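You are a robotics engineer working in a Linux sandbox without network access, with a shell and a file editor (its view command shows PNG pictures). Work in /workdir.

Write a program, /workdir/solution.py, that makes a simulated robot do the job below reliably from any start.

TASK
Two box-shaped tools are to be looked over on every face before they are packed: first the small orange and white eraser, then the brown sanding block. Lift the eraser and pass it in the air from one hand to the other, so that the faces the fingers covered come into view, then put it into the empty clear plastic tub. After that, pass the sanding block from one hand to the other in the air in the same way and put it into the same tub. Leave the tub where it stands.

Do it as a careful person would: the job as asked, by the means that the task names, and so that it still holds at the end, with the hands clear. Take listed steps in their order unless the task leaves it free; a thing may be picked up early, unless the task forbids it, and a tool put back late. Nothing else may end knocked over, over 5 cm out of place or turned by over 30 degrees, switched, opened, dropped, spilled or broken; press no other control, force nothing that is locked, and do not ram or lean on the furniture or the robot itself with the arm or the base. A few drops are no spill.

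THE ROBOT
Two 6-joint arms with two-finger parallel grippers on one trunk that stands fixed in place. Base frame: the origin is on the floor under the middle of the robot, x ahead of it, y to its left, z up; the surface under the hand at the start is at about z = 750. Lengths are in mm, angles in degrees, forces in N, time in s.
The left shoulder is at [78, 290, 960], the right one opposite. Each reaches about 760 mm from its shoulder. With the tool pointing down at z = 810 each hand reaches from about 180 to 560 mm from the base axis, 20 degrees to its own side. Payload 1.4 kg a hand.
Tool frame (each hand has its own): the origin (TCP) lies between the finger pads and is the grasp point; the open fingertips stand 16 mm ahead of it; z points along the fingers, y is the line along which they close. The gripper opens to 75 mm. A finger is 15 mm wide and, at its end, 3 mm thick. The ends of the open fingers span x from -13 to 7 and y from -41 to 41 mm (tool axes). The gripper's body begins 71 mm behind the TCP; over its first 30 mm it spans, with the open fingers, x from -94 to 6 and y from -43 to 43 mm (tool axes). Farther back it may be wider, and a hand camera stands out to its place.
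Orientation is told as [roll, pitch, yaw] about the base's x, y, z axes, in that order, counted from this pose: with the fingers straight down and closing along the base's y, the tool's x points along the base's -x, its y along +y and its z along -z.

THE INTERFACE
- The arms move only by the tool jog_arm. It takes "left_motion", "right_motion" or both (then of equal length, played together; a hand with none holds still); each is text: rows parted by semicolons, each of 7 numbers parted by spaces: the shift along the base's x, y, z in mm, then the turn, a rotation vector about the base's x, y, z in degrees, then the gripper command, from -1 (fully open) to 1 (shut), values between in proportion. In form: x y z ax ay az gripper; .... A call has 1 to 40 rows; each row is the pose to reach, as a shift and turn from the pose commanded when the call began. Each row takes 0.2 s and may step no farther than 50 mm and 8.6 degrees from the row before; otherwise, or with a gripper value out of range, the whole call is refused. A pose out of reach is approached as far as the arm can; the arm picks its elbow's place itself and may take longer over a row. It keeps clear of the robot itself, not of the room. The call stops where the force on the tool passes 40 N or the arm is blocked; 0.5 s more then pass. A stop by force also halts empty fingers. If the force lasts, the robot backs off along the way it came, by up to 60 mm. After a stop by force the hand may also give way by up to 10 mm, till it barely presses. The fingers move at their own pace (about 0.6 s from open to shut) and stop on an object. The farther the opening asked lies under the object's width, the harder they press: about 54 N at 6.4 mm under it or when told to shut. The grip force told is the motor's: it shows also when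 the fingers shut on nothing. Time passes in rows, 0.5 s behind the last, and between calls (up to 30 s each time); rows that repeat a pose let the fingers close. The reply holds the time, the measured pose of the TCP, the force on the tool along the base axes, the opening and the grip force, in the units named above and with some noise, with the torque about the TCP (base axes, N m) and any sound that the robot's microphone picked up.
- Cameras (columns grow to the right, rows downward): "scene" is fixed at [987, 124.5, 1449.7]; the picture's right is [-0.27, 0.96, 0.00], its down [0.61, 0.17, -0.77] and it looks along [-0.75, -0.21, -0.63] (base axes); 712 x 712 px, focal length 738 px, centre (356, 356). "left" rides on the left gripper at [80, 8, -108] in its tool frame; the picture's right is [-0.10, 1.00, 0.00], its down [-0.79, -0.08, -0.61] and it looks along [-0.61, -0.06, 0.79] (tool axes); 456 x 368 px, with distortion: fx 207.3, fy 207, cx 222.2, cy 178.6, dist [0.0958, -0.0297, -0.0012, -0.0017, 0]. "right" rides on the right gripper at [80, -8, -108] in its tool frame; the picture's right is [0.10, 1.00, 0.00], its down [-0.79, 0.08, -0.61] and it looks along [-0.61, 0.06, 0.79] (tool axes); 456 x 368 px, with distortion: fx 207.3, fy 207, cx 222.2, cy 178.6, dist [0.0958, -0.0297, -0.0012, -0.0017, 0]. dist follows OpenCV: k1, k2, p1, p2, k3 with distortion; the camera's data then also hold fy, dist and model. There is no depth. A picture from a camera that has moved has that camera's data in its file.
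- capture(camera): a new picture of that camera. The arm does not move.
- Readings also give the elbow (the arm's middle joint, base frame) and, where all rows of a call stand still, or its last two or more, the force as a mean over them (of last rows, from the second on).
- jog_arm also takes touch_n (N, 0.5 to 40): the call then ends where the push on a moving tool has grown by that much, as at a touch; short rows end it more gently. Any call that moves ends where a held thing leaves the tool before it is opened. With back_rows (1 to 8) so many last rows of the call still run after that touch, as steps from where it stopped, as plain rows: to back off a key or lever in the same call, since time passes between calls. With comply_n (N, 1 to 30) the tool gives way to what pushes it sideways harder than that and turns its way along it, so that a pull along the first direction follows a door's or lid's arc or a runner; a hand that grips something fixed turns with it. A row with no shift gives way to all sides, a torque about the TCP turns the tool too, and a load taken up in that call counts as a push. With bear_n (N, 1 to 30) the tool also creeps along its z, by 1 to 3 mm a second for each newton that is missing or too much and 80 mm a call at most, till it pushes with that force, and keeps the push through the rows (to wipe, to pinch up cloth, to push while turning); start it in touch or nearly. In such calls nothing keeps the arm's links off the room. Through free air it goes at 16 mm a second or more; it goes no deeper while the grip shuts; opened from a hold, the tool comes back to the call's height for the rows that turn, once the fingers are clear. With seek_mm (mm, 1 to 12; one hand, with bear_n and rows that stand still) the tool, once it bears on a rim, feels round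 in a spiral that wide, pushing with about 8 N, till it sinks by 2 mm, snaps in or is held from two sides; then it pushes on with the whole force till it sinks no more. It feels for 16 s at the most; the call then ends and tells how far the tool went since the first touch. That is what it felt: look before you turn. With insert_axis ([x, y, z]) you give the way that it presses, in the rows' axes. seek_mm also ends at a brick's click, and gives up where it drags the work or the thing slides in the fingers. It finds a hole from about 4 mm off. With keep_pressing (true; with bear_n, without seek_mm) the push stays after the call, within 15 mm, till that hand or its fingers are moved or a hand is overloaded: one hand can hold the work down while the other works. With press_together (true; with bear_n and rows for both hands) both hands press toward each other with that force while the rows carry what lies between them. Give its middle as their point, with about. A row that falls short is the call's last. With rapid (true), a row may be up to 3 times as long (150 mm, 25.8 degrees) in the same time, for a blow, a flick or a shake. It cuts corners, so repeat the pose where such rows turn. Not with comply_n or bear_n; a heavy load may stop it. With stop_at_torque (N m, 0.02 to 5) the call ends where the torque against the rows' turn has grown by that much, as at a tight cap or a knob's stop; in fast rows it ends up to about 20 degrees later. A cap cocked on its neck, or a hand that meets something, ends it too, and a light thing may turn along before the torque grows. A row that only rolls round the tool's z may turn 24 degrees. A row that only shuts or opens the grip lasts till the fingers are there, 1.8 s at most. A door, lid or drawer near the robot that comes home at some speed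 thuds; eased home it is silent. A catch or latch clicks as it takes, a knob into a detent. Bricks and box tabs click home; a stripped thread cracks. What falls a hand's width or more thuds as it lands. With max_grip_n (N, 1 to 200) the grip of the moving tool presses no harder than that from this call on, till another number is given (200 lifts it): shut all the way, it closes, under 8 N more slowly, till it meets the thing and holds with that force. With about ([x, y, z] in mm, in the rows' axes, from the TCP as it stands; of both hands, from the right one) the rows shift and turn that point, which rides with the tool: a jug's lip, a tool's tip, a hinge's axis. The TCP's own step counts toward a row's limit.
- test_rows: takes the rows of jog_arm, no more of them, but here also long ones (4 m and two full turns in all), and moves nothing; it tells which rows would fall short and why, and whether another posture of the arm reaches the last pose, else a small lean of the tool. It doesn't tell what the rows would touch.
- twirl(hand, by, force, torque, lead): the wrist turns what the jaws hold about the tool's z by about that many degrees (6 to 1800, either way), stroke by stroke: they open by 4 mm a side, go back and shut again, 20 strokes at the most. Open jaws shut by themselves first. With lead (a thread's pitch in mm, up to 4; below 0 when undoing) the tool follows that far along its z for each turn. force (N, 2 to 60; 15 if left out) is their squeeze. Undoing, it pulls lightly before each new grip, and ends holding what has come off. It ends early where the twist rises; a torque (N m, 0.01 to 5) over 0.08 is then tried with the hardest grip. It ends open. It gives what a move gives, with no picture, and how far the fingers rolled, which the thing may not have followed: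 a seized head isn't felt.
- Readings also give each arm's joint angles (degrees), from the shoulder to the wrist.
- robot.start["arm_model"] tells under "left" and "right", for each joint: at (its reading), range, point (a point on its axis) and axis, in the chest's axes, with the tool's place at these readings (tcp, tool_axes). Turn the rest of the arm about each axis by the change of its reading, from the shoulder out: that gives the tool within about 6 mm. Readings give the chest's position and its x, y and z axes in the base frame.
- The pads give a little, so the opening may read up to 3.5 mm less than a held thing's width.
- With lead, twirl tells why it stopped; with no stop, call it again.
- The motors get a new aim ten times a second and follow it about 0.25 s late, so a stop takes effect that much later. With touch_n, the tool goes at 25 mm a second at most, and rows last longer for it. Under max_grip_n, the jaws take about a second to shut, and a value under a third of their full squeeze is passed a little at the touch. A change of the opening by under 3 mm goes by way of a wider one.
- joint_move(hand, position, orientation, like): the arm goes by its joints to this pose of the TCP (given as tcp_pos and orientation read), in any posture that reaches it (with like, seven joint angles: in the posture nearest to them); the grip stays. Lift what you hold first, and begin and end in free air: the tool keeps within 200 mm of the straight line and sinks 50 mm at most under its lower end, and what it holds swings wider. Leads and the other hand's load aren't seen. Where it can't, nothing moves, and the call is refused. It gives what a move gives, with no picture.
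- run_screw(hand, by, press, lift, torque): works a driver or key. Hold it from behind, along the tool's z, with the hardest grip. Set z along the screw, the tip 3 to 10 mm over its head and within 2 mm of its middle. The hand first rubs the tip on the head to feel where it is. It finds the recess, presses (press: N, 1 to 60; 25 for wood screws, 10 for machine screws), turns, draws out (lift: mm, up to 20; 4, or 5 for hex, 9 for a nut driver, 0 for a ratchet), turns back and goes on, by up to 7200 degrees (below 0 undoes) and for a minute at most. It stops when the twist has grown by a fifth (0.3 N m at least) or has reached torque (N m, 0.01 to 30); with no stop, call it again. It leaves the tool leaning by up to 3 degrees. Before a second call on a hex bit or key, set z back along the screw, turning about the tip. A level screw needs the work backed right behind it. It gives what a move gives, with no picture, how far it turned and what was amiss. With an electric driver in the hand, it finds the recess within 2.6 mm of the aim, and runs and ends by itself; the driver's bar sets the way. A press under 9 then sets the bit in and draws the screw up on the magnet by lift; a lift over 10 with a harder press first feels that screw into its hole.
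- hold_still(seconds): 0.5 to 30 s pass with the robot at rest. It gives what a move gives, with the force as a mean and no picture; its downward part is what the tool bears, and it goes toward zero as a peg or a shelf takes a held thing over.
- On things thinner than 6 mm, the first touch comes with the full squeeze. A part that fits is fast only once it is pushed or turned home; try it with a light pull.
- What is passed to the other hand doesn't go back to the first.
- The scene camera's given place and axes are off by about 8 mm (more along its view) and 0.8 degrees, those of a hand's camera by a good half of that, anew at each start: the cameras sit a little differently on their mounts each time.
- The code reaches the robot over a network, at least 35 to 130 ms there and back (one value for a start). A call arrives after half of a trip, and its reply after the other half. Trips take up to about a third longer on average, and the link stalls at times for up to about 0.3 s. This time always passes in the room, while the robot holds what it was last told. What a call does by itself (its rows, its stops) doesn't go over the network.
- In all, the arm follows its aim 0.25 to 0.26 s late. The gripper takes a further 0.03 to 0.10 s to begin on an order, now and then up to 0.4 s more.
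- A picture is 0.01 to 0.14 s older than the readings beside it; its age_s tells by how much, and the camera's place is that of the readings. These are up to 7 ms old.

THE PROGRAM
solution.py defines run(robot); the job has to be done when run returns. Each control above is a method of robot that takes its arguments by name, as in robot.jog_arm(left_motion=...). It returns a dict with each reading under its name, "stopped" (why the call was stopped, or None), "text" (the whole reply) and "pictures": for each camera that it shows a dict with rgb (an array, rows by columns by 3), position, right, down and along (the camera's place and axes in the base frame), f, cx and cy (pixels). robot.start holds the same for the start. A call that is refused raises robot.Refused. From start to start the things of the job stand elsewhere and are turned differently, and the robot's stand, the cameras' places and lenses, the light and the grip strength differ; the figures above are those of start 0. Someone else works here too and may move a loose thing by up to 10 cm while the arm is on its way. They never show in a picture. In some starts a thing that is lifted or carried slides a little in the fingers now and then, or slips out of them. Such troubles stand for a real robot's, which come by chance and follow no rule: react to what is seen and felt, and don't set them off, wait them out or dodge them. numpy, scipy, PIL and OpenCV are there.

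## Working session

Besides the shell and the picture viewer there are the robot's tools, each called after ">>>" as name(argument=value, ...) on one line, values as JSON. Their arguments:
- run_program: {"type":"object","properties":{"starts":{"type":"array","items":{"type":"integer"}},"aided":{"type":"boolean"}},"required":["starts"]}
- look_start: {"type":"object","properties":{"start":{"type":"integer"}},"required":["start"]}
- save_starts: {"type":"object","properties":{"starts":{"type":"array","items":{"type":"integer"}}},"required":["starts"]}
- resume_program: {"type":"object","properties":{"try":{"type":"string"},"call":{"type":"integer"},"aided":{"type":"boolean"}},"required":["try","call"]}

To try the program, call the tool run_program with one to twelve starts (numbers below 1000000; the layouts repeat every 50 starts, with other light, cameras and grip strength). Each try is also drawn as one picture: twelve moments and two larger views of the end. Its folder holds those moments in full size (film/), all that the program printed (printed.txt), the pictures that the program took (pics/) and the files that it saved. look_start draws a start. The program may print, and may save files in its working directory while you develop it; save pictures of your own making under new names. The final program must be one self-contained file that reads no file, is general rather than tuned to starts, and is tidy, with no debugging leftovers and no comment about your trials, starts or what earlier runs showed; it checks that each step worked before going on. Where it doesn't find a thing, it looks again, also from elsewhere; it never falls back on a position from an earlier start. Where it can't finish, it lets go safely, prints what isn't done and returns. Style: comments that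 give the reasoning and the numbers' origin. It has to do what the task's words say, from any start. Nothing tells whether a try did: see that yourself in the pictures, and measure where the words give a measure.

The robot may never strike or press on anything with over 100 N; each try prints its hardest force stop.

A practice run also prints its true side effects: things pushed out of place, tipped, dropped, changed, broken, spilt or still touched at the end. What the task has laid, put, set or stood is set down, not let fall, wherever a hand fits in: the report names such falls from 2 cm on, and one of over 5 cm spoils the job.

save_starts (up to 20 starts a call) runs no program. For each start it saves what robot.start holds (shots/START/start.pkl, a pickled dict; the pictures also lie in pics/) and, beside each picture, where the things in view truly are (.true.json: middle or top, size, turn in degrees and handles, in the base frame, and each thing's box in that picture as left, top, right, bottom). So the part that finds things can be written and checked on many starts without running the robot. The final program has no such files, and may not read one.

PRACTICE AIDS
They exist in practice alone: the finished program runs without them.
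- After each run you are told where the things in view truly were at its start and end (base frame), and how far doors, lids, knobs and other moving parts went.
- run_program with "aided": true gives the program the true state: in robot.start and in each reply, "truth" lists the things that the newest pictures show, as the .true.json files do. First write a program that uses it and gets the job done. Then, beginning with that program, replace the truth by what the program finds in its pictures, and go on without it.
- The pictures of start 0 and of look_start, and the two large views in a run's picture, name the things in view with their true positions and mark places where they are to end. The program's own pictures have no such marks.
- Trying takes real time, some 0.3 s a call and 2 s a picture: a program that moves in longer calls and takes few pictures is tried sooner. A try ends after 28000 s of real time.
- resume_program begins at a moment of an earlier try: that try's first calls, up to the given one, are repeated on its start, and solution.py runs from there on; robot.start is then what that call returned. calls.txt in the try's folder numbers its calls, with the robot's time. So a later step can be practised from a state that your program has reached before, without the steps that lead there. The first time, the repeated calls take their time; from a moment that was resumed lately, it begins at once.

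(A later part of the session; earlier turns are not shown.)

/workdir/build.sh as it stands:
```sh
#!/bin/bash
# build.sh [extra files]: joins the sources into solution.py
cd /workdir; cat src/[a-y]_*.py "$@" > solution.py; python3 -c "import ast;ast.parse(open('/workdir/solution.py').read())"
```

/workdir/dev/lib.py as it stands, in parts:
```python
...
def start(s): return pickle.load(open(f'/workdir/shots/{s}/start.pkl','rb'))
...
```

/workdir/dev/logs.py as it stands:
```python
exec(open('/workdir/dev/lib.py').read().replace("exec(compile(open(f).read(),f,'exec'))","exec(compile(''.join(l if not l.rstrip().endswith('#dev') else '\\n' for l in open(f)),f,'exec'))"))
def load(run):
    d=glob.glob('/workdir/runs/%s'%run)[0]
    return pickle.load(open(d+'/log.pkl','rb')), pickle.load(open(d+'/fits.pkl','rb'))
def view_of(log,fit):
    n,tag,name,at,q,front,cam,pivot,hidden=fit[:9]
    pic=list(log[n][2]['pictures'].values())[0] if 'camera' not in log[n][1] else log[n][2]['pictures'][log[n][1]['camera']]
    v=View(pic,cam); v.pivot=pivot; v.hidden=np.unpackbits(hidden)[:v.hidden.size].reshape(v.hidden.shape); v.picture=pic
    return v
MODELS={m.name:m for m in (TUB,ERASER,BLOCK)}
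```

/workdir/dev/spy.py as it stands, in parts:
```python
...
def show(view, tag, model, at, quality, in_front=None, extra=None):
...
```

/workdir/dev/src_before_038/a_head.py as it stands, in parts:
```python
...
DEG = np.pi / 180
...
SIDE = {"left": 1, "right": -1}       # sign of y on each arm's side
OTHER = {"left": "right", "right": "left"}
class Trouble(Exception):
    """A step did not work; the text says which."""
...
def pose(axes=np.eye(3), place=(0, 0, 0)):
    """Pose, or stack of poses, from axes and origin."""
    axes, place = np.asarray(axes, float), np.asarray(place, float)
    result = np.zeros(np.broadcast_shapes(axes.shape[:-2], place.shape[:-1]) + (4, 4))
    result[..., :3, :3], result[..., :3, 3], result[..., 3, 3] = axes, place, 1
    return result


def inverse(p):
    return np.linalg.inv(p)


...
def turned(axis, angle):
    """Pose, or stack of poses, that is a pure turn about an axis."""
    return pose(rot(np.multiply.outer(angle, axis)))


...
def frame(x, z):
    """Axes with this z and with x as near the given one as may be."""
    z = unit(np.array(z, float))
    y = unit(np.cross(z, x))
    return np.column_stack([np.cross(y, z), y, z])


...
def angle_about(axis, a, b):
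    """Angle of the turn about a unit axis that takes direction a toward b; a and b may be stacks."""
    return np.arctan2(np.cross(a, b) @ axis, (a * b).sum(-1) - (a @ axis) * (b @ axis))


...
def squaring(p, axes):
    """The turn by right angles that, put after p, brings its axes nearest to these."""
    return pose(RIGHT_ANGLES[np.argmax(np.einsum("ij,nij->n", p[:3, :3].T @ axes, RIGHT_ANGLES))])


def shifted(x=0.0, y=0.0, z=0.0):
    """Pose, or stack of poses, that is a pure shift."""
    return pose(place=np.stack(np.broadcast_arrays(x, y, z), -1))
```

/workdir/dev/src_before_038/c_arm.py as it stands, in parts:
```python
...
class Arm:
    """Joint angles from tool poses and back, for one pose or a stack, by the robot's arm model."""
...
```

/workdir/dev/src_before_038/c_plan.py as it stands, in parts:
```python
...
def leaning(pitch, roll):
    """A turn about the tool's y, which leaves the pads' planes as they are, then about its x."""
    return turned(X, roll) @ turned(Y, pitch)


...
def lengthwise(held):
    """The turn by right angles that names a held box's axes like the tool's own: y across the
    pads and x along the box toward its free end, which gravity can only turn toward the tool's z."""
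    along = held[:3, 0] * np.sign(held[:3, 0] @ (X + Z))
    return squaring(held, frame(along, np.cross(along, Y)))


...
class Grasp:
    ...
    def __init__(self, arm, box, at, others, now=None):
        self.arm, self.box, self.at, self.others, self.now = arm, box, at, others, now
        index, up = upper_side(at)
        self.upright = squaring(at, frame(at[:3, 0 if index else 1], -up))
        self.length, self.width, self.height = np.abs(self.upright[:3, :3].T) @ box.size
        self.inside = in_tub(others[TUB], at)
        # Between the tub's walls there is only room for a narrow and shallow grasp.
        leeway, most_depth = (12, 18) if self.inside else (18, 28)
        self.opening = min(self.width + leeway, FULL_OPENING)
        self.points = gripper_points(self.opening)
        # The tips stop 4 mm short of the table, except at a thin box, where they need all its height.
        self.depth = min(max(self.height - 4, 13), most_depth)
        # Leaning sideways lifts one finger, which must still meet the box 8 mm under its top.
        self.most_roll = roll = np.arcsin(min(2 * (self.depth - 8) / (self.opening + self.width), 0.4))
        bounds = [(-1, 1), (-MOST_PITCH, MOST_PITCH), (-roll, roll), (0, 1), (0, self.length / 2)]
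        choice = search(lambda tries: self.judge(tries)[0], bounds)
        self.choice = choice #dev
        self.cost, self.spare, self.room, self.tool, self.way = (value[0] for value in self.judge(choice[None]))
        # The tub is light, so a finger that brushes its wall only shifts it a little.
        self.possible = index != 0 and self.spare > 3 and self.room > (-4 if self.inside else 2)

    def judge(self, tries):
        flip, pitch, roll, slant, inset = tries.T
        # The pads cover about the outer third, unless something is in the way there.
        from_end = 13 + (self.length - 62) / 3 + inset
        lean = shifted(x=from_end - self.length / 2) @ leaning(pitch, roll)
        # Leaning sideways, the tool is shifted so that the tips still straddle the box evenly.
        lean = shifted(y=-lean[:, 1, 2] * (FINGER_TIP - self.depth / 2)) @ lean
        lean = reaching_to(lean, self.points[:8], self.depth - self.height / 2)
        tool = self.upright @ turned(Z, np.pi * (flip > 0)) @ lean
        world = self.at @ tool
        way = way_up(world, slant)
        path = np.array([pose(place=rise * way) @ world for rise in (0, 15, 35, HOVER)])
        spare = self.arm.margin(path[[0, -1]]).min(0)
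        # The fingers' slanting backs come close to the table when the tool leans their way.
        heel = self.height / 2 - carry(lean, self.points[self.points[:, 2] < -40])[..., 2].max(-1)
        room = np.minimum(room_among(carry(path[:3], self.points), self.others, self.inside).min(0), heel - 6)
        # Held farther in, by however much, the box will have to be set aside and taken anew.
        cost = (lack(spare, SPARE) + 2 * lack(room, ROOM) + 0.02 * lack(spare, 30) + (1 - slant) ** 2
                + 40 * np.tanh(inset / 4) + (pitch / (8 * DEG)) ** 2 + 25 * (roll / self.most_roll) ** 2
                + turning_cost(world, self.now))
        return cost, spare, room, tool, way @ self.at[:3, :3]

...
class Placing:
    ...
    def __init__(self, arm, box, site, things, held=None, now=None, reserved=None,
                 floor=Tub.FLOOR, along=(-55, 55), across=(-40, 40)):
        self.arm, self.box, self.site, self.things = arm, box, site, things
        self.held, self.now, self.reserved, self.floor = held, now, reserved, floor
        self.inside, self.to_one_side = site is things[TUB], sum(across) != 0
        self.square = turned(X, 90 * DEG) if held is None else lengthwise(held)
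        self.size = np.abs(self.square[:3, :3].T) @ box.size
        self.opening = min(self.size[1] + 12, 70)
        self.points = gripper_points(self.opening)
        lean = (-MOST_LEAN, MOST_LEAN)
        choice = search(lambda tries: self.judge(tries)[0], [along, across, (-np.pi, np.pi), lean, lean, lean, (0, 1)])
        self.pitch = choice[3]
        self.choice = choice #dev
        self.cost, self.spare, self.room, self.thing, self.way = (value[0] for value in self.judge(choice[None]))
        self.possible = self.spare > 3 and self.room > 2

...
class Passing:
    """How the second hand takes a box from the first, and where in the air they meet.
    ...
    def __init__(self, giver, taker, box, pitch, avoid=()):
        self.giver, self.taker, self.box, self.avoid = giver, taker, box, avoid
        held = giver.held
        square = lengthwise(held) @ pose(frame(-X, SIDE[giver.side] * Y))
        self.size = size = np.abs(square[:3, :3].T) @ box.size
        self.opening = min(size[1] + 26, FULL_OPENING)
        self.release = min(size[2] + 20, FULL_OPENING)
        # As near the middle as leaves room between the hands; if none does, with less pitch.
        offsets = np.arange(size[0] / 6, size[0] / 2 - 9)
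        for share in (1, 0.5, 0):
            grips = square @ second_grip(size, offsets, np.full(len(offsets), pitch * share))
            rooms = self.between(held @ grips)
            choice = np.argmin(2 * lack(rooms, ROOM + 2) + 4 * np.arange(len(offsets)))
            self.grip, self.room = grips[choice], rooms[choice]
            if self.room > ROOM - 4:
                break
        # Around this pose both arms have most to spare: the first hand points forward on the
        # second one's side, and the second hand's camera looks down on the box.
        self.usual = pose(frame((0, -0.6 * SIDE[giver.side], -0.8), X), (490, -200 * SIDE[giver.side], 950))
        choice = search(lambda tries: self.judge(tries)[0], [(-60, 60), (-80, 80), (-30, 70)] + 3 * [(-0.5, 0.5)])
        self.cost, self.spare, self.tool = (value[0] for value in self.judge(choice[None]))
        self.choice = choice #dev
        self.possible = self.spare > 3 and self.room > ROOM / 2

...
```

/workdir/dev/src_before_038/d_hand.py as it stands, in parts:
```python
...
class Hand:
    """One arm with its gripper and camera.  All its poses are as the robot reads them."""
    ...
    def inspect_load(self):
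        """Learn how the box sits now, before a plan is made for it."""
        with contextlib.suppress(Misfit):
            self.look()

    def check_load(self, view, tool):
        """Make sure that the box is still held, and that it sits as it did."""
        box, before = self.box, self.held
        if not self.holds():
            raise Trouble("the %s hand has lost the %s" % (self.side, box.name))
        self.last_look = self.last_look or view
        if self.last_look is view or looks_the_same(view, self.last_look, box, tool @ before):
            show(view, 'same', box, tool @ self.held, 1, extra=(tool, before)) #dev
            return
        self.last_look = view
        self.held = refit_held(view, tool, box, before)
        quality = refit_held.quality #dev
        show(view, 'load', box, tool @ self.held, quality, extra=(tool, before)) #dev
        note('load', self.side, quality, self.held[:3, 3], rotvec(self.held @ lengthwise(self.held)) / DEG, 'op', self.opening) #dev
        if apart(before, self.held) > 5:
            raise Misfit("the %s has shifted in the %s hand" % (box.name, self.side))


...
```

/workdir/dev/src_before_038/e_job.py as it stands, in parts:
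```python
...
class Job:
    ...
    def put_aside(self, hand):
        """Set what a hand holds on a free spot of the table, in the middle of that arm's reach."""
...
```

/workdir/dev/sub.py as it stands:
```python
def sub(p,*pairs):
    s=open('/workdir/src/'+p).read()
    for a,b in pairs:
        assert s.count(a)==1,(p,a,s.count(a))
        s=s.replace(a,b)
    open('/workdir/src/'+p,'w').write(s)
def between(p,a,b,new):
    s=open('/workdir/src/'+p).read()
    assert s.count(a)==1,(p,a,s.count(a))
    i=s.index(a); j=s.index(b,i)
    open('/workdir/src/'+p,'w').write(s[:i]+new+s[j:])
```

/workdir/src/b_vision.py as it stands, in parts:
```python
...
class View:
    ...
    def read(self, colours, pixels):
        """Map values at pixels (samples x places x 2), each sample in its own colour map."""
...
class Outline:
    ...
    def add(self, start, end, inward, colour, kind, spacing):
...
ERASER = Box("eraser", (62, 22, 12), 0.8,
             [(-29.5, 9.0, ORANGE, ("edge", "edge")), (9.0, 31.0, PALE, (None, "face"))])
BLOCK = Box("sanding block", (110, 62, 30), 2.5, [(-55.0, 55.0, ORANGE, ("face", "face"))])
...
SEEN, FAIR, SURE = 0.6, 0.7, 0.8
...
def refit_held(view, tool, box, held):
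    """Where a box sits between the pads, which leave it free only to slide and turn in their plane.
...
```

View /workdir/dev/a.jpg

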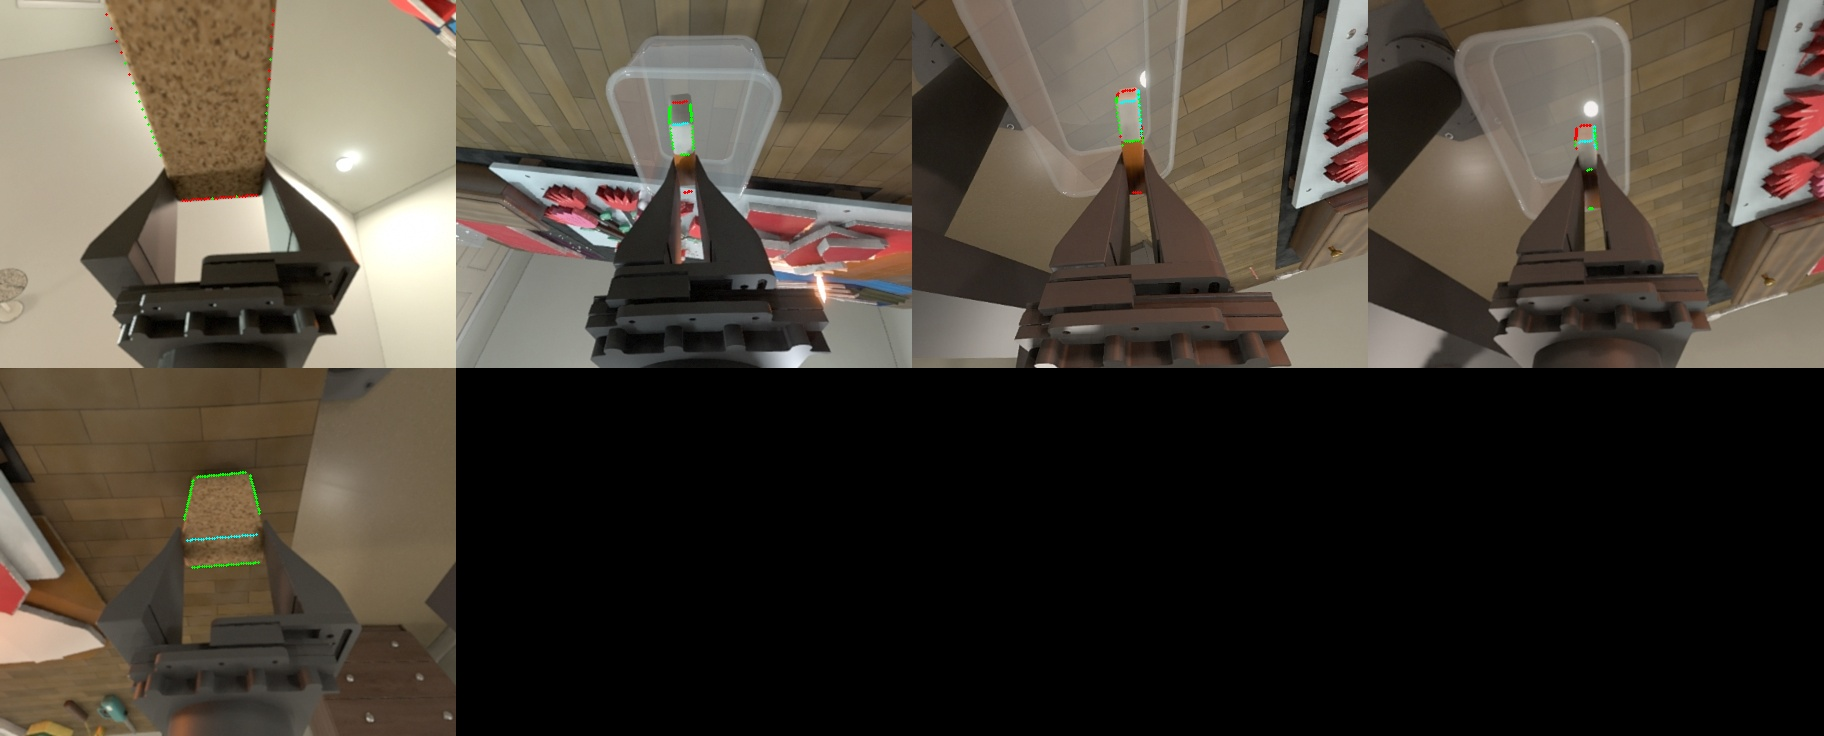

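```bash
cd /workdir && cat > dev/ed.py <<'E'
exec(open('/workdir/dev/sub.py').read())
sub('c_plan.py',('''        # second one's side, and the second hand's camera looks down on the box.
        self.usual = pose(frame((0, -0.6 * SIDE[giver.side], -0.8), X), (490, -200 * SIDE[giver.side], 950))
''','''        # second one's side, and the second hand's camera looks down on the box.  If the box has swung
        # far, the first hand is pitched by that, so that the box still points the way it would hang.
        swing = angle_about(Y, (held @ lengthwise(held))[:3, 0], X)
        self.usual = pose(frame((0, -0.6 * SIDE[giver.side], -0.8), X), (490, -200 * SIDE[giver.side], 950))
        self.usual = self.usual @ turned(Y, max(swing - ADAPT * DEG, 0))
'''))
E
python3 dev/ed.py && cat > dev/t_pass_swing.py <<'E'
exec(open('/workdir/dev/logs.py').read())
np.set_printoptions(precision=1,suppress=True,linewidth=200)
log,fits=load('037_start239'); st=log[0][2]
class H:
    def __init__(s,side): s.side=side; s.arm=Arm(st,side)
for side in ('left','right'):
  g,t=H(side),H(OTHER[side])
  for box,c in ((BLOCK,(25,0,8)),(ERASER,(18,0,9))):
    for sw in (0,30,45,60,84,100):
        g.held=shifted(z=8+sw/90*box.size[0]/4)@turned(Y,-sw*DEG)@shifted(z=-8)@shifted(*c)
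        out=[]
        for ADAPT in (999,20,0):
            p=Passing(g,t,box,-10*DEG); out.append('%7.1f sp %5.1f room %4.1f'%(p.cost,p.spare,p.room))
        print(side,box.name[:6],sw,' | '.join(out),inverse(p.grip)[:3,3],flush=True)
E
python3 dev/t_pass_swing.py
```

```text
left sandin 0    40.0 sp  17.9 room 19.9 |    40.0 sp  17.9 room 19.9 |    40.0 sp  17.9 room 19.9 [19.8  0.   6.6]
left sandin 30    15.3 sp  26.2 room 25.0 |    13.3 sp  26.9 room 25.0 |    19.0 sp  25.8 room 25.0 [19.8  0.   6.6]
left sandin 45    12.6 sp  26.1 room 29.5 |    13.7 sp  27.2 room 29.5 |    20.0 sp  26.2 room 29.5 [19.8  0.   6.6]
left sandin 60    10.6 sp  27.0 room 35.7 |    14.8 sp  27.0 room 35.7 |    21.1 sp  26.1 room 35.7 [19.8  0.   6.6]
left sandin 84     9.9 sp  26.9 room 42.5 |    17.3 sp  27.0 room 42.5 |    29.5 sp  26.2 room 42.5 [19.8  0.   6.6]
left sandin 100     9.9 sp  26.8 room 44.0 |    23.2 sp  26.6 room 44.0 |    42.8 sp  26.4 room 44.0 [19.8  0.   6.6]
left eraser 0    43.3 sp  16.9 room 13.3 |    43.3 sp  16.9 room 13.3 |    43.3 sp  16.9 room 13.3 [15.7  0.   6.3]
left eraser 30    12.5 sp  26.6 room 12.9 |     9.6 sp  26.9 room 12.9 |    12.1 sp  26.2 room 12.9 [13.7  0.   6.7]
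left eraser 45    10.8 sp  26.7 room 13.2 |     8.4 sp  27.2 room 13.2 |    12.4 sp  25.7 room 13.2 [11.7  0.   7. ]
left eraser 60     9.5 sp  26.8 room 16.8 |     8.6 sp  27.2 room 16.8 |    12.6 sp  26.0 room 16.8 [11.7  0.   7. ]
left eraser 84     8.4 sp  27.1 room 23.9 |     9.3 sp  27.1 room 23.9 |    18.3 sp  27.0 room 23.9 [11.7  0.   7. ]
left eraser 100     8.2 sp  27.1 room 26.2 |    13.9 sp  26.9 room 26.2 |    29.9 sp  26.3 room 26.2 [11.7  0.   7. ]
right sandin 0    39.8 sp  17.9 room 19.9 |    39.8 sp  17.9 room 19.9 |    39.8 sp  17.9 room 19.9 [19.8 -0.   6.6]
right sandin 30    15.4 sp  26.4 room 25.0 |    13.4 sp  27.1 room 25.0 |    19.0 sp  25.9 room 25.0 [19.8 -0.   6.6]
right sandin 45    12.6 sp  26.3 room 29.5 |    13.7 sp  27.1 room 29.5 |    20.0 sp  26.1 room 29.5 [19.8 -0.   6.6]
right sandin 60    10.6 sp  26.8 room 35.7 |    14.8 sp  26.9 room 35.7 |    21.2 sp  25.9 room 35.7 [19.8 -0.   6.6]
right sandin 84     9.9 sp  26.9 room 42.5 |    17.3 sp  26.8 room 42.5 |    29.5 sp  26.5 room 42.5 [19.8 -0.   6.6]
right sandin 100     9.9 sp  27.2 room 44.0 |    23.2 sp  26.5 room 44.0 |    42.8 sp  25.9 room 44.0 [19.8 -0.   6.6]
right eraser 0    43.3 sp  16.7 room 13.3 |    43.3 sp  16.7 room 13.3 |    43.3 sp  16.7 room 13.3 [15.7 -0.   6.3]
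right eraser 30    12.6 sp  26.5 room 12.9 |     9.6 sp  27.0 room 12.9 |    12.1 sp  26.1 room 12.9 [13.7 -0.   6.7]
right eraser 45    10.8 sp  27.0 room 13.2 |     8.4 sp  27.4 room 13.2 |    12.4 sp  26.0 room 13.2 [11.7 -0.   7. ]
right eraser 60     9.5 sp  27.1 room 16.8 |     8.6 sp  27.2 room 16.8 |    12.6 sp  26.0 room 16.8 [11.7 -0.   7. ]
right eraser 84     8.4 sp  27.0 room 23.9 |     9.3 sp  27.4 room 23.9 |    18.3 sp  26.5 room 23.9 [11.7 -0.   7. ]
right eraser 100     8.2 sp  27.2 room 26.2 |    14.0 sp  26.8 room 26.2 |    29.9 sp  26.0 room 26.2 [11.7 -0.   7. ]
```

```bash
cd /workdir && cat > dev/ed.py <<'E'
exec(open('/workdir/dev/sub.py').read())
sub('c_plan.py',('''        # second one's side, and the second hand's camera looks down on the box.  If the box has swung
        # far, the first hand is pitched by that, so that the box still points the way it would hang.
        swing = angle_about(Y, (held @ lengthwise(held))[:3, 0], X)
        self.usual = pose(frame((0, -0.6 * SIDE[giver.side], -0.8), X), (490, -200 * SIDE[giver.side], 950))
        self.usual = self.usual @ turned(Y, max(swing - ADAPT * DEG, 0))
''','''        # second one's side, and the second hand's camera looks down on the box.  If the box has swung
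        # far in the pads, the first hand is pitched so that the box hangs and does not stick out.
        swing = angle_about(Y, (held @ lengthwise(held))[:3, 0], X)
        usual = pose(frame((0, -0.6 * SIDE[giver.side], -0.8), X), (490, -200 * SIDE[giver.side], 950))
        self.usual = usual @ turned(Y, max(swing - 20 * DEG, 0))
'''),
('''        self.upright = squaring(at, frame(at[:3, 0 if index else 1], -up))
        self.length, self.width, self.height = np.abs(self.upright[:3, :3].T) @ box.size
''','''        self.upright = squaring(at, frame(at[:3, 0 if index else 2], -up))
        self.length, self.width, self.height = np.abs(self.upright[:3, :3].T) @ box.size
        # The pads cover about the outer third of a lying box, and the top of one that stands on its end.
        self.from_end = 13 + (self.length - 62) / 3 if index else self.length / 2 + 5
'''),
("self.possible = index != 0 and self.spare > 3 and","self.possible = self.spare > 3 and"),
('''        # The pads cover about the outer third, unless something is in the way there.
        from_end = 13 + (self.length - 62) / 3 + inset
        lean = shifted(x=from_end - self.length / 2) @ leaning(pitch, roll)
''','''        lean = shifted(x=self.from_end + inset - self.length / 2) @ leaning(pitch, roll)
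'''),
('''        # Held farther in, by however much, the box will have to be set aside and taken anew.
''','''        # Held farther in because something is in the way, the box will have to be set aside and taken anew.
'''),
('''        self.square = turned(X, 90 * DEG) if held is None else lengthwise(held)
''','''        # A box that has swung by over 45 degrees in the pads can only be stood on its end.
        self.square = turned(X, 90 * DEG) if held is None else squaring(held, np.eye(3))
'''))
sub('d_hand.py',('''        self.last_look = view
        self.held = refit_held(view, tool, box, before)
        quality = refit_held.quality #dev
        show(view, 'load', box, tool @ self.held, quality, extra=(tool, before)) #dev
''','''        quality, held = refit_held(view, tool, box, before)
        show(view, 'load', box, tool @ held, quality, extra=(tool, before)) #dev
        if quality < SEEN / 2:
            raise Trouble("the %s hand does not see how the %s sits in it" % (self.side, box.name))
        # After a doubtful fit the old pose is kept, and the next picture is fitted again.
        if quality > SEEN:
            self.held, self.last_look = held, view
'''))
E
python3 dev/ed.py && cat > dev/hang.py <<'E'

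# ---- development only: make the block swing in the pads
_pass, _set, _withdraw = Job.pass_over, Job.set_down, Hand.withdraw
_done = set()
def _kind(robot):
    return KINDS[int(abs(robot.start['left_tcp_pos'][0]) * 10) % len(KINDS)]
def _grip(hand, n):
    hand.readings.update(hand.robot.jog_arm(**{hand.side + '_motion': '0 0 0 0 0 0 1;0 0 0 0 0 0 1;0 0 0 0 0 0 1'}, max_grip_n=n))
def withdraw(self):
    weak = self.box is BLOCK and 'weak' not in _done and self.way_out is not None
    if weak:
        _done.add('weak'); _grip(self, WEAK); print('FORCED weak lift', _kind(self.robot))
    _withdraw(self)
    if weak: _grip(self, 200)
def pass_over(self, box, giver):
    if box is BLOCK and 'stand' not in _done and _kind(self.robot) == 'stand':
        _done.add('stand'); giver.inspect_load(); self.put_aside(giver); raise Trouble('forced stand')
    _pass(self, box, giver)
Job.pass_over, Hand.withdraw = pass_over, withdraw
KINDS = ['hang', 'stand']; WEAK = 4
E
./build.sh dev/spy.py
```

```text
(no output)
```

>>> run_program(starts=[239], aided=true)

```text
start 239: the program ran to its end; ended at 291 s after 153 calls; force stops 0; side effects: none; picture: runs/038_start239/film.png
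truly, at the start (base frame, mm): eraser middle [420.0, -234.0, 756.0], turned 50.0 degrees; scrap tub middle [424.0, 33.0, 785.0], turned 69.0 degrees; sanding block middle [441.0, 244.0, 765.0], turned 93.0 degrees
truly, at the end (base frame, mm): eraser middle [444.0, 10.0, 765.0], turned 68.0 degrees; scrap tub middle [424.0, 33.0, 785.0], turned 69.0 degrees; sanding block middle [419.0, 45.0, 785.0], turned 54.0 degrees; pot of red poster paint middle [400.0, 710.0, 771.0], turned 90.0 degrees; pot of green poster paint middle [400.0, 800.0, 771.0], turned 90.0 degrees; unpainted foam flower head middle [570.0, 711.0, 759.0], turned 104.0 degrees; flat paint brush middle [475.0, 790.0, 755.0], turned 92.0 degrees
truly, parts that move: wooden box lid turns from 0 (shut) to 100 (open) degrees: -0 at the start, -0 to -0 on the way, -0 at the end
The eraser has shifted in the left hand.
The left hand was stopped: stopped in row 7 (left hand): the held thing left the tool; the commanded pose is now the measured one.
Done: the eraser was passed from hand to hand and is in the tub.
Done: the sanding block was passed from hand to hand and is in the tub.
```

```bash
cd /workdir && grep -v '    go\|  steer\|travel off\|survey\|watch' runs/038_start239/notes.txt | tail -28 | cut -c1-170; ./build.sh dev/hang.py dev/spy.py
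```

```text
[52] placing 24.73 34.37 11.48 [-14. -27.] [179.4 -24.6  -2.3 -10.5] 0.89 floor 4.00
[60] after 0.90 0.89 [-28.5 -33.3  -8.3] [-14.  -27.   17.1] 1
[62] board [636.   0. 750.]
[69] grasps [('left', np.float64(0.5), 25, 53), ('right', np.float64(1069.1), -17, 10)]
[71] hover 1.00 [ 6.9  5.9 -1.7] [-1.2 -1.5  0.5]
[71] nearboard [ -8.  244.4   0. ]
[71] neartub 0.00 [0. 0. 0.]
[71] grasp left 0.39 26.06 53.58 [ 2.2 -0. ] [1. 0.]
[82] closed left 61.10 [25.9  0.   7.8]
[83] lift [0. 0. 0.] 48.56 48.56
[84] TROUBLE the left hand was stopped: stopped in row 7 (left hand): the held thing left the tool; the commanded pose is now the measured one
[89] board [636.   0. 750.]
[96] grasps [('left', np.float64(0.6), 29, 12), ('right', np.float64(1031.5), -13, 3)]
[99] hover 0.97 [-7.6 -8.   1.2] [ 3.6 -0.1 -0.5]
[99] nearboard [ 10.  259.4   0. ]
[99] neartub 0.95 [ 9.  -2.7  8.5]
[99] grasp left 0.85 28.83 11.99 [-7.2  0.3] [1. 0.]
[112] closed left 61.10 [25.9 -0.   4.1]
[113] lift [0. 0. 0.] 31.45 31.45
[115] load left 0.77 [27.8  0.  21.5] [ 0. -1.  0.] op 61.10
[115] passing 41.20 18.19 15.85 [-2.3 -2.7 35.9  0.2 -0.2 -0.3] pitch -19.50 [20.8 -0.   3.7]
[120] pass 120.00 0.99 [ 8.9  1.1 -3. ] [ 3.9 -4.9  1.7]
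[122] pass 75.00 0.98 [-4.6  1.1  0.1] [ 3.7 -4.7  1.9]
[130] closed right 28.90 [20.5 -0.   4.3]
[135] placing 1.39 28.23 20.30 [4.7 2.9] [-14.8  -7.1  -1.   -1.5] 0.67 floor 4.00
[139] tub 0.91 [-12.2  16.2  11.7] [ 3.2 -2.1 -3.3] shown 0.89
[139] placing 1.16 31.84 21.28 [4.7 3.6] [-12.7  18.9   1.   -2.2] 0.72 floor 4.00
[151] after 0.97 1.00 [13.   9.4 32.9] [ 4.7  3.6 36.6] 1
```

>>> run_program(starts=[200,201,202,203,204,205], aided=true)

```text
start 200: the program ran to its end; ended at 281 s after 145 calls; force stops 0; side effects: none; picture: runs/039_start200/film.png
truly, at the start (base frame, mm): eraser middle [514.0, -190.0, 756.0], turned -60.0 degrees; scrap tub middle [394.0, 1.0, 785.0], turned -64.0 degrees; sanding block middle [443.0, 223.0, 765.0], turned -13.0 degrees; foam offcut middle [678.0, 183.0, 789.0], turned 3.0 degrees; foam offcut middle [679.0, 301.0, 819.0], turned 96.0 degrees
truly, at the end (base frame, mm): eraser middle [359.0, 12.0, 765.0], turned -63.0 degrees; scrap tub middle [394.0, 1.0, 785.0], turned -64.0 degrees; sanding block middle [406.0, -2.0, 785.0], turned -63.0 degrees; pot of red poster paint middle [350.0, 760.0, 771.0], turned 90.0 degrees; wooden box lid middle [700.0, -476.0, 819.0], turned to -0.0 degrees (shut 0.0, open 100.0); unpainted foam flower head middle [519.0, 761.0, 759.0], turned 104.0 degrees; foam offcut middle [679.0, 301.0, 819.0], turned 96.0 degrees; foam offcut middle [692.0, 367.0, 786.0], turned 65.0 degrees; foam sheet offcut middle [674.0, 532.0, 766.0], turned 102.0 degrees; wooden box middle [700.0, -476.0, 781.0], turned 85.0 degrees; pencil middle [500.0, -790.0, 754.0], turned 96.0 degrees
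truly, parts that move: wooden box lid turns from 0 (shut) to 100 (open) degrees: -0 at the start, -0 to -0 on the way, -0 at the end
FORCED weak lift stand
Forced stand.
The sanding block has shifted in the right hand.
Done: the eraser was passed from hand to hand and is in the tub.
Done: the sanding block was passed from hand to hand and is in the tub.

start 201: the program ran to its end; ended at 243 s after 127 calls; force stops 1, the hardest at 40 N; side effects: none; picture: runs/039_start201/film.png
truly, at the start (base frame, mm): eraser middle [403.0, -166.0, 756.0], turned 142.0 degrees; scrap tub middle [426.0, 9.0, 785.0], turned 178.0 degrees; sanding block middle [411.0, 276.0, 765.0], turned -1.0 degrees; foam offcut middle [679.0, 251.0, 819.0], turned 96.0 degrees; foam offcut middle [678.0, 133.0, 789.0], turned 3.0 degrees
truly, at the end (base frame, mm): eraser middle [433.0, -20.0, 765.0], turned -1.0 degrees; scrap tub middle [426.0, 9.0, 785.0], turned 178.0 degrees; sanding block middle [428.0, 20.0, 785.0], turned 179.0 degrees; pot of red poster paint middle [350.0, 710.0, 771.0], turned 90.0 degrees; wooden box lid middle [700.0, -526.0, 819.0], turned to -0.0 degrees (shut 0.0, open 100.0)
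truly, parts that move: wooden box lid turns from 0 (shut) to 100 (open) degrees: -0 at the start, -0 to -0 on the way, -0 at the end
FORCED weak lift stand
The left hand was stopped: stopped in row 2 (left hand): the force on the tool passed its limit at 40 N (the readings are from after the stop); the commanded pose is now the measured one.
Done: the eraser was passed from hand to hand and is in the tub.
Done: the sanding block was passed from hand to hand and is in the tub.

start 202: the program ran to its end; ended at 239 s after 131 calls; force stops 0; side effects: none; picture: runs/039_start202/film.png
truly, at the start (base frame, mm): eraser middle [445.0, -271.0, 756.0], turned 143.0 degrees; scrap tub middle [475.0, -34.0, 785.0], turned 75.0 degrees; sanding block middle [547.0, 263.0, 765.0], turned -150.0 degrees
truly, at the end (base frame, mm): eraser middle [495.0, -59.0, 765.0], turned -111.0 degrees; scrap tub middle [475.0, -34.0, 785.0], turned 75.0 degrees; sanding block middle [461.0, -33.0, 785.0], turned 65.0 degrees
FORCED weak lift hang
The sanding block has shifted in the right hand.
Done: the eraser was passed from hand to hand and is in the tub.
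Done: the sanding block was passed from hand to hand and is in the tub.

start 203: the program ran to its end; ended at 289 s after 149 calls; force stops 0; side effects: none; picture: runs/039_start203/film.png
truly, at the start (base frame, mm): eraser middle [583.0, -227.0, 756.0], turned 159.0 degrees; scrap tub middle [462.0, -34.0, 785.0], turned -142.0 degrees; sanding block middle [491.0, 292.0, 765.0], turned 85.0 degrees
truly, at the end (base frame, mm): eraser middle [505.0, -33.0, 765.0], turned -150.0 degrees; scrap tub middle [462.0, -34.0, 785.0], turned -142.0 degrees; sanding block middle [446.0, -24.0, 785.0], turned 37.0 degrees
truly, parts that move: wooden box lid turns from 0 (shut) to 100 (open) degrees: -0 at the start, -0 to -0 on the way, -0 at the end
FORCED weak lift stand
Forced stand.
Done: the eraser was passed from hand to hand and is in the tub.
Done: the sanding block was passed from hand to hand and is in the tub.

start 204: the program ran to its end; ended at 264 s after 138 calls; force stops 0; side effects: none; picture: runs/039_start204/film.png
truly, at the start (base frame, mm): eraser middle [466.0, -195.0, 756.0], turned -94.0 degrees; scrap tub middle [566.0, -18.0, 785.0], turned 2.0 degrees; sanding block middle [457.0, 200.0, 765.0], turned 117.0 degrees
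truly, at the end (base frame, mm): eraser middle [532.0, -49.0, 765.0], turned 2.0 degrees; scrap tub middle [566.0, -18.0, 785.0], turned 2.0 degrees; sanding block middle [560.0, -10.0, 785.0], turned -6.0 degrees; pot of red poster paint middle [450.0, 710.0, 771.0], turned 90.0 degrees; pot of green poster paint middle [450.0, 800.0, 771.0], turned 90.0 degrees
truly, parts that move: wooden box lid turns from 0 (shut) to 100 (open) degrees: -0 at the start, -0 to -0 on the way, -0 at the end
FORCED weak lift hang
The left hand was stopped: stopped in row 7 (left hand): the held thing left the tool; the commanded pose is now the measured one.
Done: the eraser was passed from hand to hand and is in the tub.
Done: the sanding block was passed from hand to hand and is in the tub.

start 205: the program ran to its end; ended at 209 s after 112 calls; force stops 0; side effects: none; picture: runs/039_start205/film.png
truly, at the start (base frame, mm): eraser middle [460.0, -291.0, 756.0], turned 122.0 degrees; scrap tub middle [490.0, -33.0, 785.0], turned 12.0 degrees; sanding block middle [507.0, 150.0, 765.0], turned 78.0 degrees
truly, at the end (base frame, mm): eraser middle [473.0, -68.0, 765.0], turned 12.0 degrees; scrap tub middle [490.0, -33.0, 785.0], turned 12.0 degrees; sanding block middle [496.0, -21.0, 785.0], turned -173.0 degrees
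truly, parts that move: wooden box lid turns from 0 (shut) to 100 (open) degrees: -0 at the start, -0 to -0 on the way, -0 at the end
FORCED weak lift hang
The sanding block has shifted in the left hand.
Done: the eraser was passed from hand to hand and is in the tub.
Done: the sanding block was passed from hand to hand and is in the tub.
```

```bash
cd /workdir && for s in 200 201 202 203 204 205; do echo == $s; grep -v '    go\|  steer\|travel off\|watch\|board\|tub' runs/039_start$s/notes.txt | awk '/lift/{n++} n>=2' | cut -c1-150; done
```

```text
== 200
[76] lift [0. 0. 0.] 38.24 38.24
[80] aside 0.06 28.79 71.39 [-30.    3.9] [ 89.2 -24.7   0.    0.6]
[84] TROUBLE forced stand
[87] survey sanding block 0.95 (array([417.3, 220.3, 765. ]), 2)
[87] grasps [('left', np.float64(0.5), 26, 53), ('right', np.float64(175.3), 7, 7)]
[90] hover 1.00 [29.3  0.8  2.6] [-1.1  0.2  2.9]
[90] grasp left 1.03 23.47 52.56 [ 3.1 -0. ] [1. 0.]
[98] closed left 60.90 [26.4  0.   5.9]
[99] lift [0. 0. 0.] 65.03 65.03
[101] passing 33.95 19.15 26.43 [14.4  4.9 36.1  0.1 -0.2 -0.3] pitch -6.49 [19.3 -0.   7.6]
[103] load left 0.98 [26.9 -0.   8.4] [ 0. -7.  0.] op 60.90
[106] pass 120.00 0.98 [  8.9   7.4 -21.5] [5.6 1.6 0.2]
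[108] pass 75.00 1.00 [ 0.9 -1.3  0.5] [5.1 3.1 1. ]
[119] closed right 29.30 [18.2  0.   6.5]
[124] placing 8.22 23.45 13.46 [  4.7 -14.9] [-0.3  6.1 -1.3  4.1] 0.96 floor 4.00
[126] load right 0.79 [19.3  0.  15.5] [-0.   4.5 -0. ] op 29.30
[126] TROUBLE the sanding block has shifted in the right hand
[128] placing 5.72 22.09 17.80 [ -7.2 -14.6] [-0.7  4.9 -2.8  4.4] 0.99 floor 4.00
[131] placing 7.48 19.35 17.81 [ -6.6 -14.4] [ -0.6 -18.8  -3.2   5.2] 1.00 floor 4.00
[143] after 0.85 1.00 [-6.7 -9.9 33.7] [ -6.6 -14.4  39.2] 1
== 201
[64] lift [0. 0. 0.] 81.80 81.80
[68] aside 0.10 28.32 83.39 [-30.    1.2] [88.4  3.6  0.   0.8]
[71] TROUBLE the left hand was stopped: stopped in row 2 (left hand): the force on the tool passed its limit at 40 N (the readings are from after the 
[75] survey sanding block 0.96 (array([445.5, 247.7, 765. ]), 2)
[75] grasps [('left', np.float64(0.1), 29, 56), ('right', np.float64(1540.2), -24, 11)]
[78] hover 1.00 [  4.5 -17.3  -0.1] [-0.4 -2.3  2.6]
[78] grasp left 0.01 30.00 55.99 [-0. -0.] [1. 0.]
[85] closed left 61.10 [25.  -0.   4.3]
[86] lift [0. 0. 0.] 90.74 90.74
[88] passing 39.86 18.04 14.30 [ 1.3  2.6 35.9  0.2 -0.2 -0.3] pitch -15.38 [20.4 -0.   5.1]
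[93] pass 120.00 0.99 [17.7  5.4 -9.1] [ 6.   0.1 -2. ]
[95] pass 75.00 1.00 [-4.6 -1.8  2. ] [7.6 0.5 0.7]
[104] closed right 29.10 [19.3 -0.   4.6]
[109] placing 6.25 25.83 16.19 [ 4.5 12.1] [ 3.1 -3.5 -3.5 -4.3] 0.93 floor 4.00
[113] placing 5.47 28.99 15.45 [ 3.5 12.2] [ 1.6 20.4 -2.7 -3.7] 0.83 floor 4.00
[125] after 0.84 1.00 [ 2.8 11.2 35.4] [ 3.5 12.2 38.4] 1
== 202
[84] lift [0. 0. 0.] 71.18 71.18
[88] passing 97.23 10.41 13.05 [-13.5  -4.3  47.8   0.2  -0.3  -0.3] pitch -17.80 [36.8 -0.  -0.9]
[93] pass 120.00 1.00 [-29.7  13.6  10.8] [-3.7 -0.8  4.2]
[95] pass 75.00 0.99 [ 2.  -2.6  1.9] [-8.4  0.8  4.1]
[103] closed right 29.20 [36.7  0.  -2.1]
[108] placing 6.29 24.93 16.15 [ 7.1 10.3] [-11.3  17.8  -3.1  -1.7] 0.98 floor 4.00
[110] load right 0.74 [37.2  0.   5.7] [ 0.   7.9 -0. ] op 29.10
[110] TROUBLE the sanding block has shifted in the right hand
[112] placing 14.33 18.27 16.69 [-2.7 13.3] [-9.7 -5.  -7.4  2.4] 1.00 floor 4.00
[115] placing 17.77 16.97 16.32 [-3.4 13.9] [-11.   -2.5  -8.3   3.5] 0.99 floor 4.00
[129] after 0.98 1.00 [ 0.4 13.1 31.9] [-3.4 13.9 43.4] 1
== 203
[82] lift [0. 0. 0.] 103.11 103.11
[86] aside 0.05 28.83 38.81 [-29.8   3.3] [-109.1   22.9    0.    -0.6]
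[90] TROUBLE forced stand
[93] survey sanding block 1.00 (array([449.4, 244.2, 765. ]), 2)
[93] grasps [('left', np.float64(0.0), 29, 45), ('right', np.float64(340.2), -1, 39)]
[96] hover 1.00 [-8.6 -8.1 -3.1] [ 1.2  1.6 -2.5]
[96] grasp left 0.16 27.84 46.15 [ 0.3 -0.6] [1. 0.]
[104] closed left 61.20 [26.6  0.   4.9]
[105] lift [0. 0. 0.] 51.81 51.81
[107] passing 40.19 18.15 13.80 [ 5.4  1.6 37.7  0.2 -0.2 -0.3] pitch -17.33 [20.6 -0.   4.4]
[112] pass 120.00 1.00 [-4.9 10.8  5.8] [-1.8  1.  -0.4]
[114] pass 75.00 0.97 [-2.2 -5.2  0.9] [-0.8  0.8  1.4]
[124] closed right 29.30 [21.2 -0.   4.3]
[129] placing 9.65 27.81 11.85 [ 6.  16.1] [ 0.4 12.7 -1.9 -3.6] 0.87 floor 4.00
[131] load right 0.80 [19.3  0.   8.9] [ 0.  12.8 -0. ] op 29.00
[133] placing 9.03 27.53 12.97 [ 1.1 15.9] [  0.6 -20.9  -3.5  -3.3] 0.89 floor 4.00
[147] after 0.88 1.00 [-2.1 18.3 31.4] [ 1.1 15.9 39.1] 1
== 204
[67] lift [0. 0. 0.] 55.41 55.41
[69] TROUBLE the left hand was stopped: stopped in row 7 (left hand): the held thing left the tool; the commanded pose is now the measured one
[74] survey sanding block 1.00 (array([440.6, 201.9, 765. ]), 2)
[74] grasps [('left', np.float64(0.5), 27, 52), ('right', np.float64(130.0), 5, 11)]
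[77] hover 0.99 [14.1 -7.7  2.5] [-0.6 -2.8 -1.8]
[77] grasp left 0.29 27.95 55.75 [-3.3 -0.5] [1. 0.]
[83] closed left 61.70 [27.1 -0.   5.2]
[84] lift [0. 0. 0.] 63.63 63.63
[86] passing 46.93 17.36 13.20 [-8.8  7.5 37.5  0.3 -0.2 -0.3] pitch -25.89 [31.9 -0.  -3.8]
[91] pass 120.00 0.99 [ 14.1   4.  -37.8] [ 3.2  5.2 -1.5]
[93] pass 75.00 1.00 [2.5 2.3 1.1] [ 2.3  6.2 -1.3]
[102] closed right 29.10 [32.1  0.  -6. ]
[107] load right 0.85 [32.8  0.  -7. ] [ 0.  27.6  0. ] op 29.10
[107] placing 14.43 15.69 18.36 [-0.   5.7] [-3.8 -6.1 -5.6 -7.5] 0.47 floor 4.00
[111] placing 19.46 13.95 17.33 [0.4 4.8] [-3.3  9.9 -6.3 -9.1] 0.50 floor 4.00
[136] after 0.83 1.00 [-0.3  9.3 31.9] [ 0.4  4.8 42.8] 1
== 205
[68] lift [0. 0. 0.] 49.50 49.50
[72] passing 42.27 17.62 13.15 [-2.9  4.2 35.   0.2 -0.2 -0.3] pitch -16.01 [20.5 -0.   4.9]
[74] load left 0.79 [25.   0.  11.7] [ 0.  -5.8 -0. ] op 61.30
[74] TROUBLE the sanding block has shifted in the left hand
[76] passing 29.71 20.50 19.09 [ 8.2  4.8 35.3  0.2 -0.2 -0.3] pitch -16.01 [20.5 -0.   4.9]
[80] pass 120.00 0.98 [-3.9  3.7 -1.6] [-2.1  1.3  1.9]
[82] pass 75.00 0.99 [-0.6 -2.4 -1. ] [0.4 0.1 2.8]
[90] closed right 29.20 [19.5  0.   6. ]
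[95] placing 3.35 29.03 18.79 [6.5 9.2] [-0.3 12.3 -1.4 -4.3] 0.95 floor 4.00
[99] placing 5.37 22.63 19.55 [5.9 9. ] [-0.1  8.7 -3.8 -3.9] 0.91 floor 4.00
[110] after 0.94 1.00 [ 9.3 10.9 35.3] [ 5.9  9.  39.5] 1
```

```bash
cd /workdir && cat > dev/t_true.py <<'E'
exec(open('/workdir/dev/logs.py').read())
np.set_printoptions(precision=1,suppress=True,linewidth=200)
log,fits=load(sys.argv[1]); s=sys.argv[4]
for n in range(int(sys.argv[2]),int(sys.argv[3])):
    r=log[n][2]
    print(n,log[n][0],[ (x['centre'],x['tilt'],x['foot_top_z']) for x in r.get('truth',[]) if x['name']=='sanding block'], r.get(s+'_tcp_pos'),r.get(s+'_orientation'), r.get(s+'_opening'),r.get(s+'_gripper_force'),r.get(s+'_force'), str(log[n][1])[-70:])
E
python3 dev/t_true.py 039_start201 63 74 left; python3 dev/t_true.py 037_start239 126 133 left; python3 dev/t_true.py 039_start200 79 86 left; sed -n '/^\[6[89]\]\|^\[7[01]\]/p' runs/039_start201/notes.txt
```

```text
63 jog_arm [([411.0, 276.0, 765.0], 0, [750.0, 780.0])] [435.3, 274.5, 770.6] [0.7, -4.1, 0.8] 60.8 51.2 [-3.5, -0.2, 2.5] .00 0.00 0.00 0.00 0.00 0.00 1.00;0.00 0.00 0.00 0.00 0.00 0.00 1.00'}
64 capture [([411.0, 276.0, 765.0], 0, [750.0, 780.0])] None None None None None {'camera': 'left'}
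65 jog_arm [([411.0, 276.0, 765.0], 0, [750.0, 780.0])] [435.3, 274.4, 770.6] [0.7, -4.1, 0.8] 62.0 5.4 [-3.1, 1.5, 2.1] motion': '0 0 0 0 0 0 1;0 0 0 0 0 0 1;0 0 0 0 0 0 1', 'max_grip_n': 4}
66 jog_arm [([402.0, 276.0, 861.0], 2, [845.0, 878.0])] [427.0, 275.0, 867.4] [0.8, -2.6, 0.8] 62.0 5.6 [-0.4, 1.1, -3.8] 0.11 94.43 0.00 0.00 0.00 1.00;-2.73 0.13 110.17 0.00 0.00 0.00 1.00'}
67 jog_arm [([402.0, 276.0, 862.0], 2, [846.0, 879.0])] [426.8, 274.8, 868.6] [0.9, -2.5, 0.8] 61.2 48.5 [-0.8, 0.1, -2.4] tion': '0 0 0 0 0 0 1;0 0 0 0 0 0 1;0 0 0 0 0 0 1', 'max_grip_n': 200}
68 capture [([402.0, 276.0, 862.0], 2, [846.0, 879.0])] None None None None None {'camera': 'left'}
69 jog_arm [([447.0, 225.0, 884.0], 0, [869.0, 900.0])] [452.0, 251.1, 891.2] [-1.4, -2.6, 87.9] 61.2 47.4 [1.9, -0.5, 0.9] .74 -1.73 -0.67 81.26 1.00;22.25 -22.14 14.09 -1.81 -0.81 87.53 1.00'}
70 jog_arm [([446.0, 230.0, 766.0], 1, [750.0, 783.0])] [450.0, 256.9, 771.5] [-0.5, -1.8, 88.6] 61.2 47.3 [-3.1, -1.3, 7.4] -124.74 -1.21 1.57 0.12 1.00;-4.73 3.57 -132.14 -1.28 1.66 0.13 1.00'}
71 jog_arm [([444.0, 230.0, 765.0], 0, [750.0, 780.0])] [447.4, 255.9, 767.5] [0.2, -1.7, 88.4] 74.5 0.0 [0.8, 1.1, 2.4] 0 0.00 0.00 0.00 0.00 0.00 -0.87;0.00 0.00 0.00 0.00 0.00 0.00 -0.87'}
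72 hold_still [([444.0, 230.0, 765.0], 0, [750.0, 780.0])] [447.2, 256.1, 767.5] [0.2, -1.7, 88.5] 74.6 0.0 [-1.9, -0.1, 0.1] {'seconds': 1}
73 jog_arm [([443.0, 230.0, 765.0], 0, [750.0, 780.0])] [451.4, 250.7, 882.5] [-0.3, -2.3, 88.0] 70.5 0.0 [-1.5, 0.5, -3.0] 8.93 0.75 -1.43 -0.58 -0.87;4.80 -5.00 123.70 0.85 -1.63 -0.66 -0.87'}
126 capture [([447.0, 455.0, 916.0], 103, [858.0, 974.0])] None None None None None {'camera': 'right'}
127 jog_arm [([448.0, 455.0, 917.0], 103, [859.0, 974.0])] [419.3, 459.2, 971.0] [-0.8, -19.1, 1.2] 61.1 57.0 [-0.5, -0.7, -2.0] 0.28 -0.02 -0.00 -1.00;-141.30 -330.90 78.70 -0.30 -0.00 -0.00 -1.00'}
128 jog_arm [([484.0, 325.0, 834.0], 82, [777.0, 892.0])] [485.9, 318.7, 893.4] [-1.8, 1.2, 99.5] 61.1 57.7 [-3.3, -0.1, -0.1] -19.34 14.28 91.02 1.00;67.18 -142.38 -87.62 -19.47 14.52 97.29 1.00'}
129 jog_arm [([492.0, 313.0, 806.0], 94, [750.0, 862.0])] [493.8, 297.6, 850.6] [-2.6, 9.1, 100.1] 61.4 58.1 [-5.3, 2.6, 34.3] -119.72 -1.62 0.00 0.38 1.00;2.17 -7.84 -127.09 -1.72 0.00 0.41 1.00'}
130 jog_arm [([506.0, 321.0, 805.0], 90, [750.0, 860.0])] [509.5, 302.7, 802.7] [-4.9, 8.1, 100.1] 70.4 0.1 [3.5, 0.6, 1.1] 0 0.00 0.00 0.00 0.00 0.00 -0.87;0.00 0.00 0.00 0.00 0.00 0.00 -0.87'}
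131 hold_still [([506.0, 321.0, 805.0], 90, [750.0, 860.0])] [510.3, 302.6, 802.1] [-5.1, 7.6, 99.9] 70.4 0.0 [0.5, 0.4, 1.0] {'seconds': 1}
132 jog_arm [([484.0, 321.0, 805.0], 90, [750.0, 860.0])] [482.4, 318.1, 881.8] [-0.4, 1.2, 99.8] 70.4 0.1 [-2.6, -1.3, -2.5] 76.63 4.83 3.63 -0.55 -0.87;-24.40 16.10 91.30 5.75 4.32 -0.65 -0.87'}
79 jog_arm [([440.0, 224.0, 864.0], 2, [847.0, 880.0])] [464.5, 214.7, 867.7] [-0.8, -2.2, -10.2] 61.2 50.0 [0.5, 1.1, -2.4] tion': '0 0 0 0 0 0 1;0 0 0 0 0 0 1;0 0 0 0 0 0 1', 'max_grip_n': 200}
80 capture [([440.0, 224.0, 864.0], 2, [847.0, 880.0])] None None None None None {'camera': 'left'}
81 jog_arm [([446.0, 230.0, 873.0], 7, [850.0, 895.0])] [450.5, 257.9, 882.6] [0.1, -2.0, 89.0] 61.2 49.9 [7.5, 0.0, -1.0] 14.80 -0.81 1.45 93.09 1.00;-15.31 43.61 12.26 -0.85 1.43 99.44 1.00'}
82 jog_arm [([450.0, 225.0, 768.0], 3, [750.0, 786.0])] [454.2, 253.9, 774.8] [-1.5, 1.6, 89.0] 61.2 49.7 [-0.1, -0.1, 5.5] 18.81 -1.75 0.70 -0.15 1.00;-5.31 0.14 -126.18 -1.86 0.75 -0.15 1.00'}
83 jog_arm [([450.0, 223.0, 765.0], 0, [750.0, 780.0])] [450.9, 256.8, 768.9] [-1.1, 0.6, 89.0] 70.1 0.1 [-0.3, -0.3, 2.7] 0 0.00 0.00 0.00 0.00 0.00 -0.87;0.00 0.00 0.00 0.00 0.00 0.00 -0.87'}
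84 jog_arm [([438.0, 223.0, 765.0], 0, [750.0, 780.0])] [440.5, 261.4, 867.1] [2.5, -2.1, 89.0] 70.1 0.1 [-1.1, -0.5, -2.6] 7 100.06 2.31 1.02 0.01 -0.87;-0.40 1.10 113.70 2.62 1.15 0.01 -0.87'}
85 hold_still [([438.0, 223.0, 765.0], 0, [750.0, 780.0])] [440.7, 261.3, 867.2] [2.5, -2.1, 89.0] 70.1 0.0 [1.1, 0.8, -1.4] {'seconds': 1}
[68] aside 0.10 28.32 83.39 [-30.    1.2] [88.4  3.6  0.   0.8]
[69] left travel off [-2.9  1.6 -8.5] [-0.  0.  0.] margin 27.08
[70]     go 123.63 3.92
[71] TROUBLE the left hand was stopped: stopped in row 2 (left hand): the force on the tool passed its limit at 40 N (the readings are from after the stop); the commanded pose is now the measured one
```

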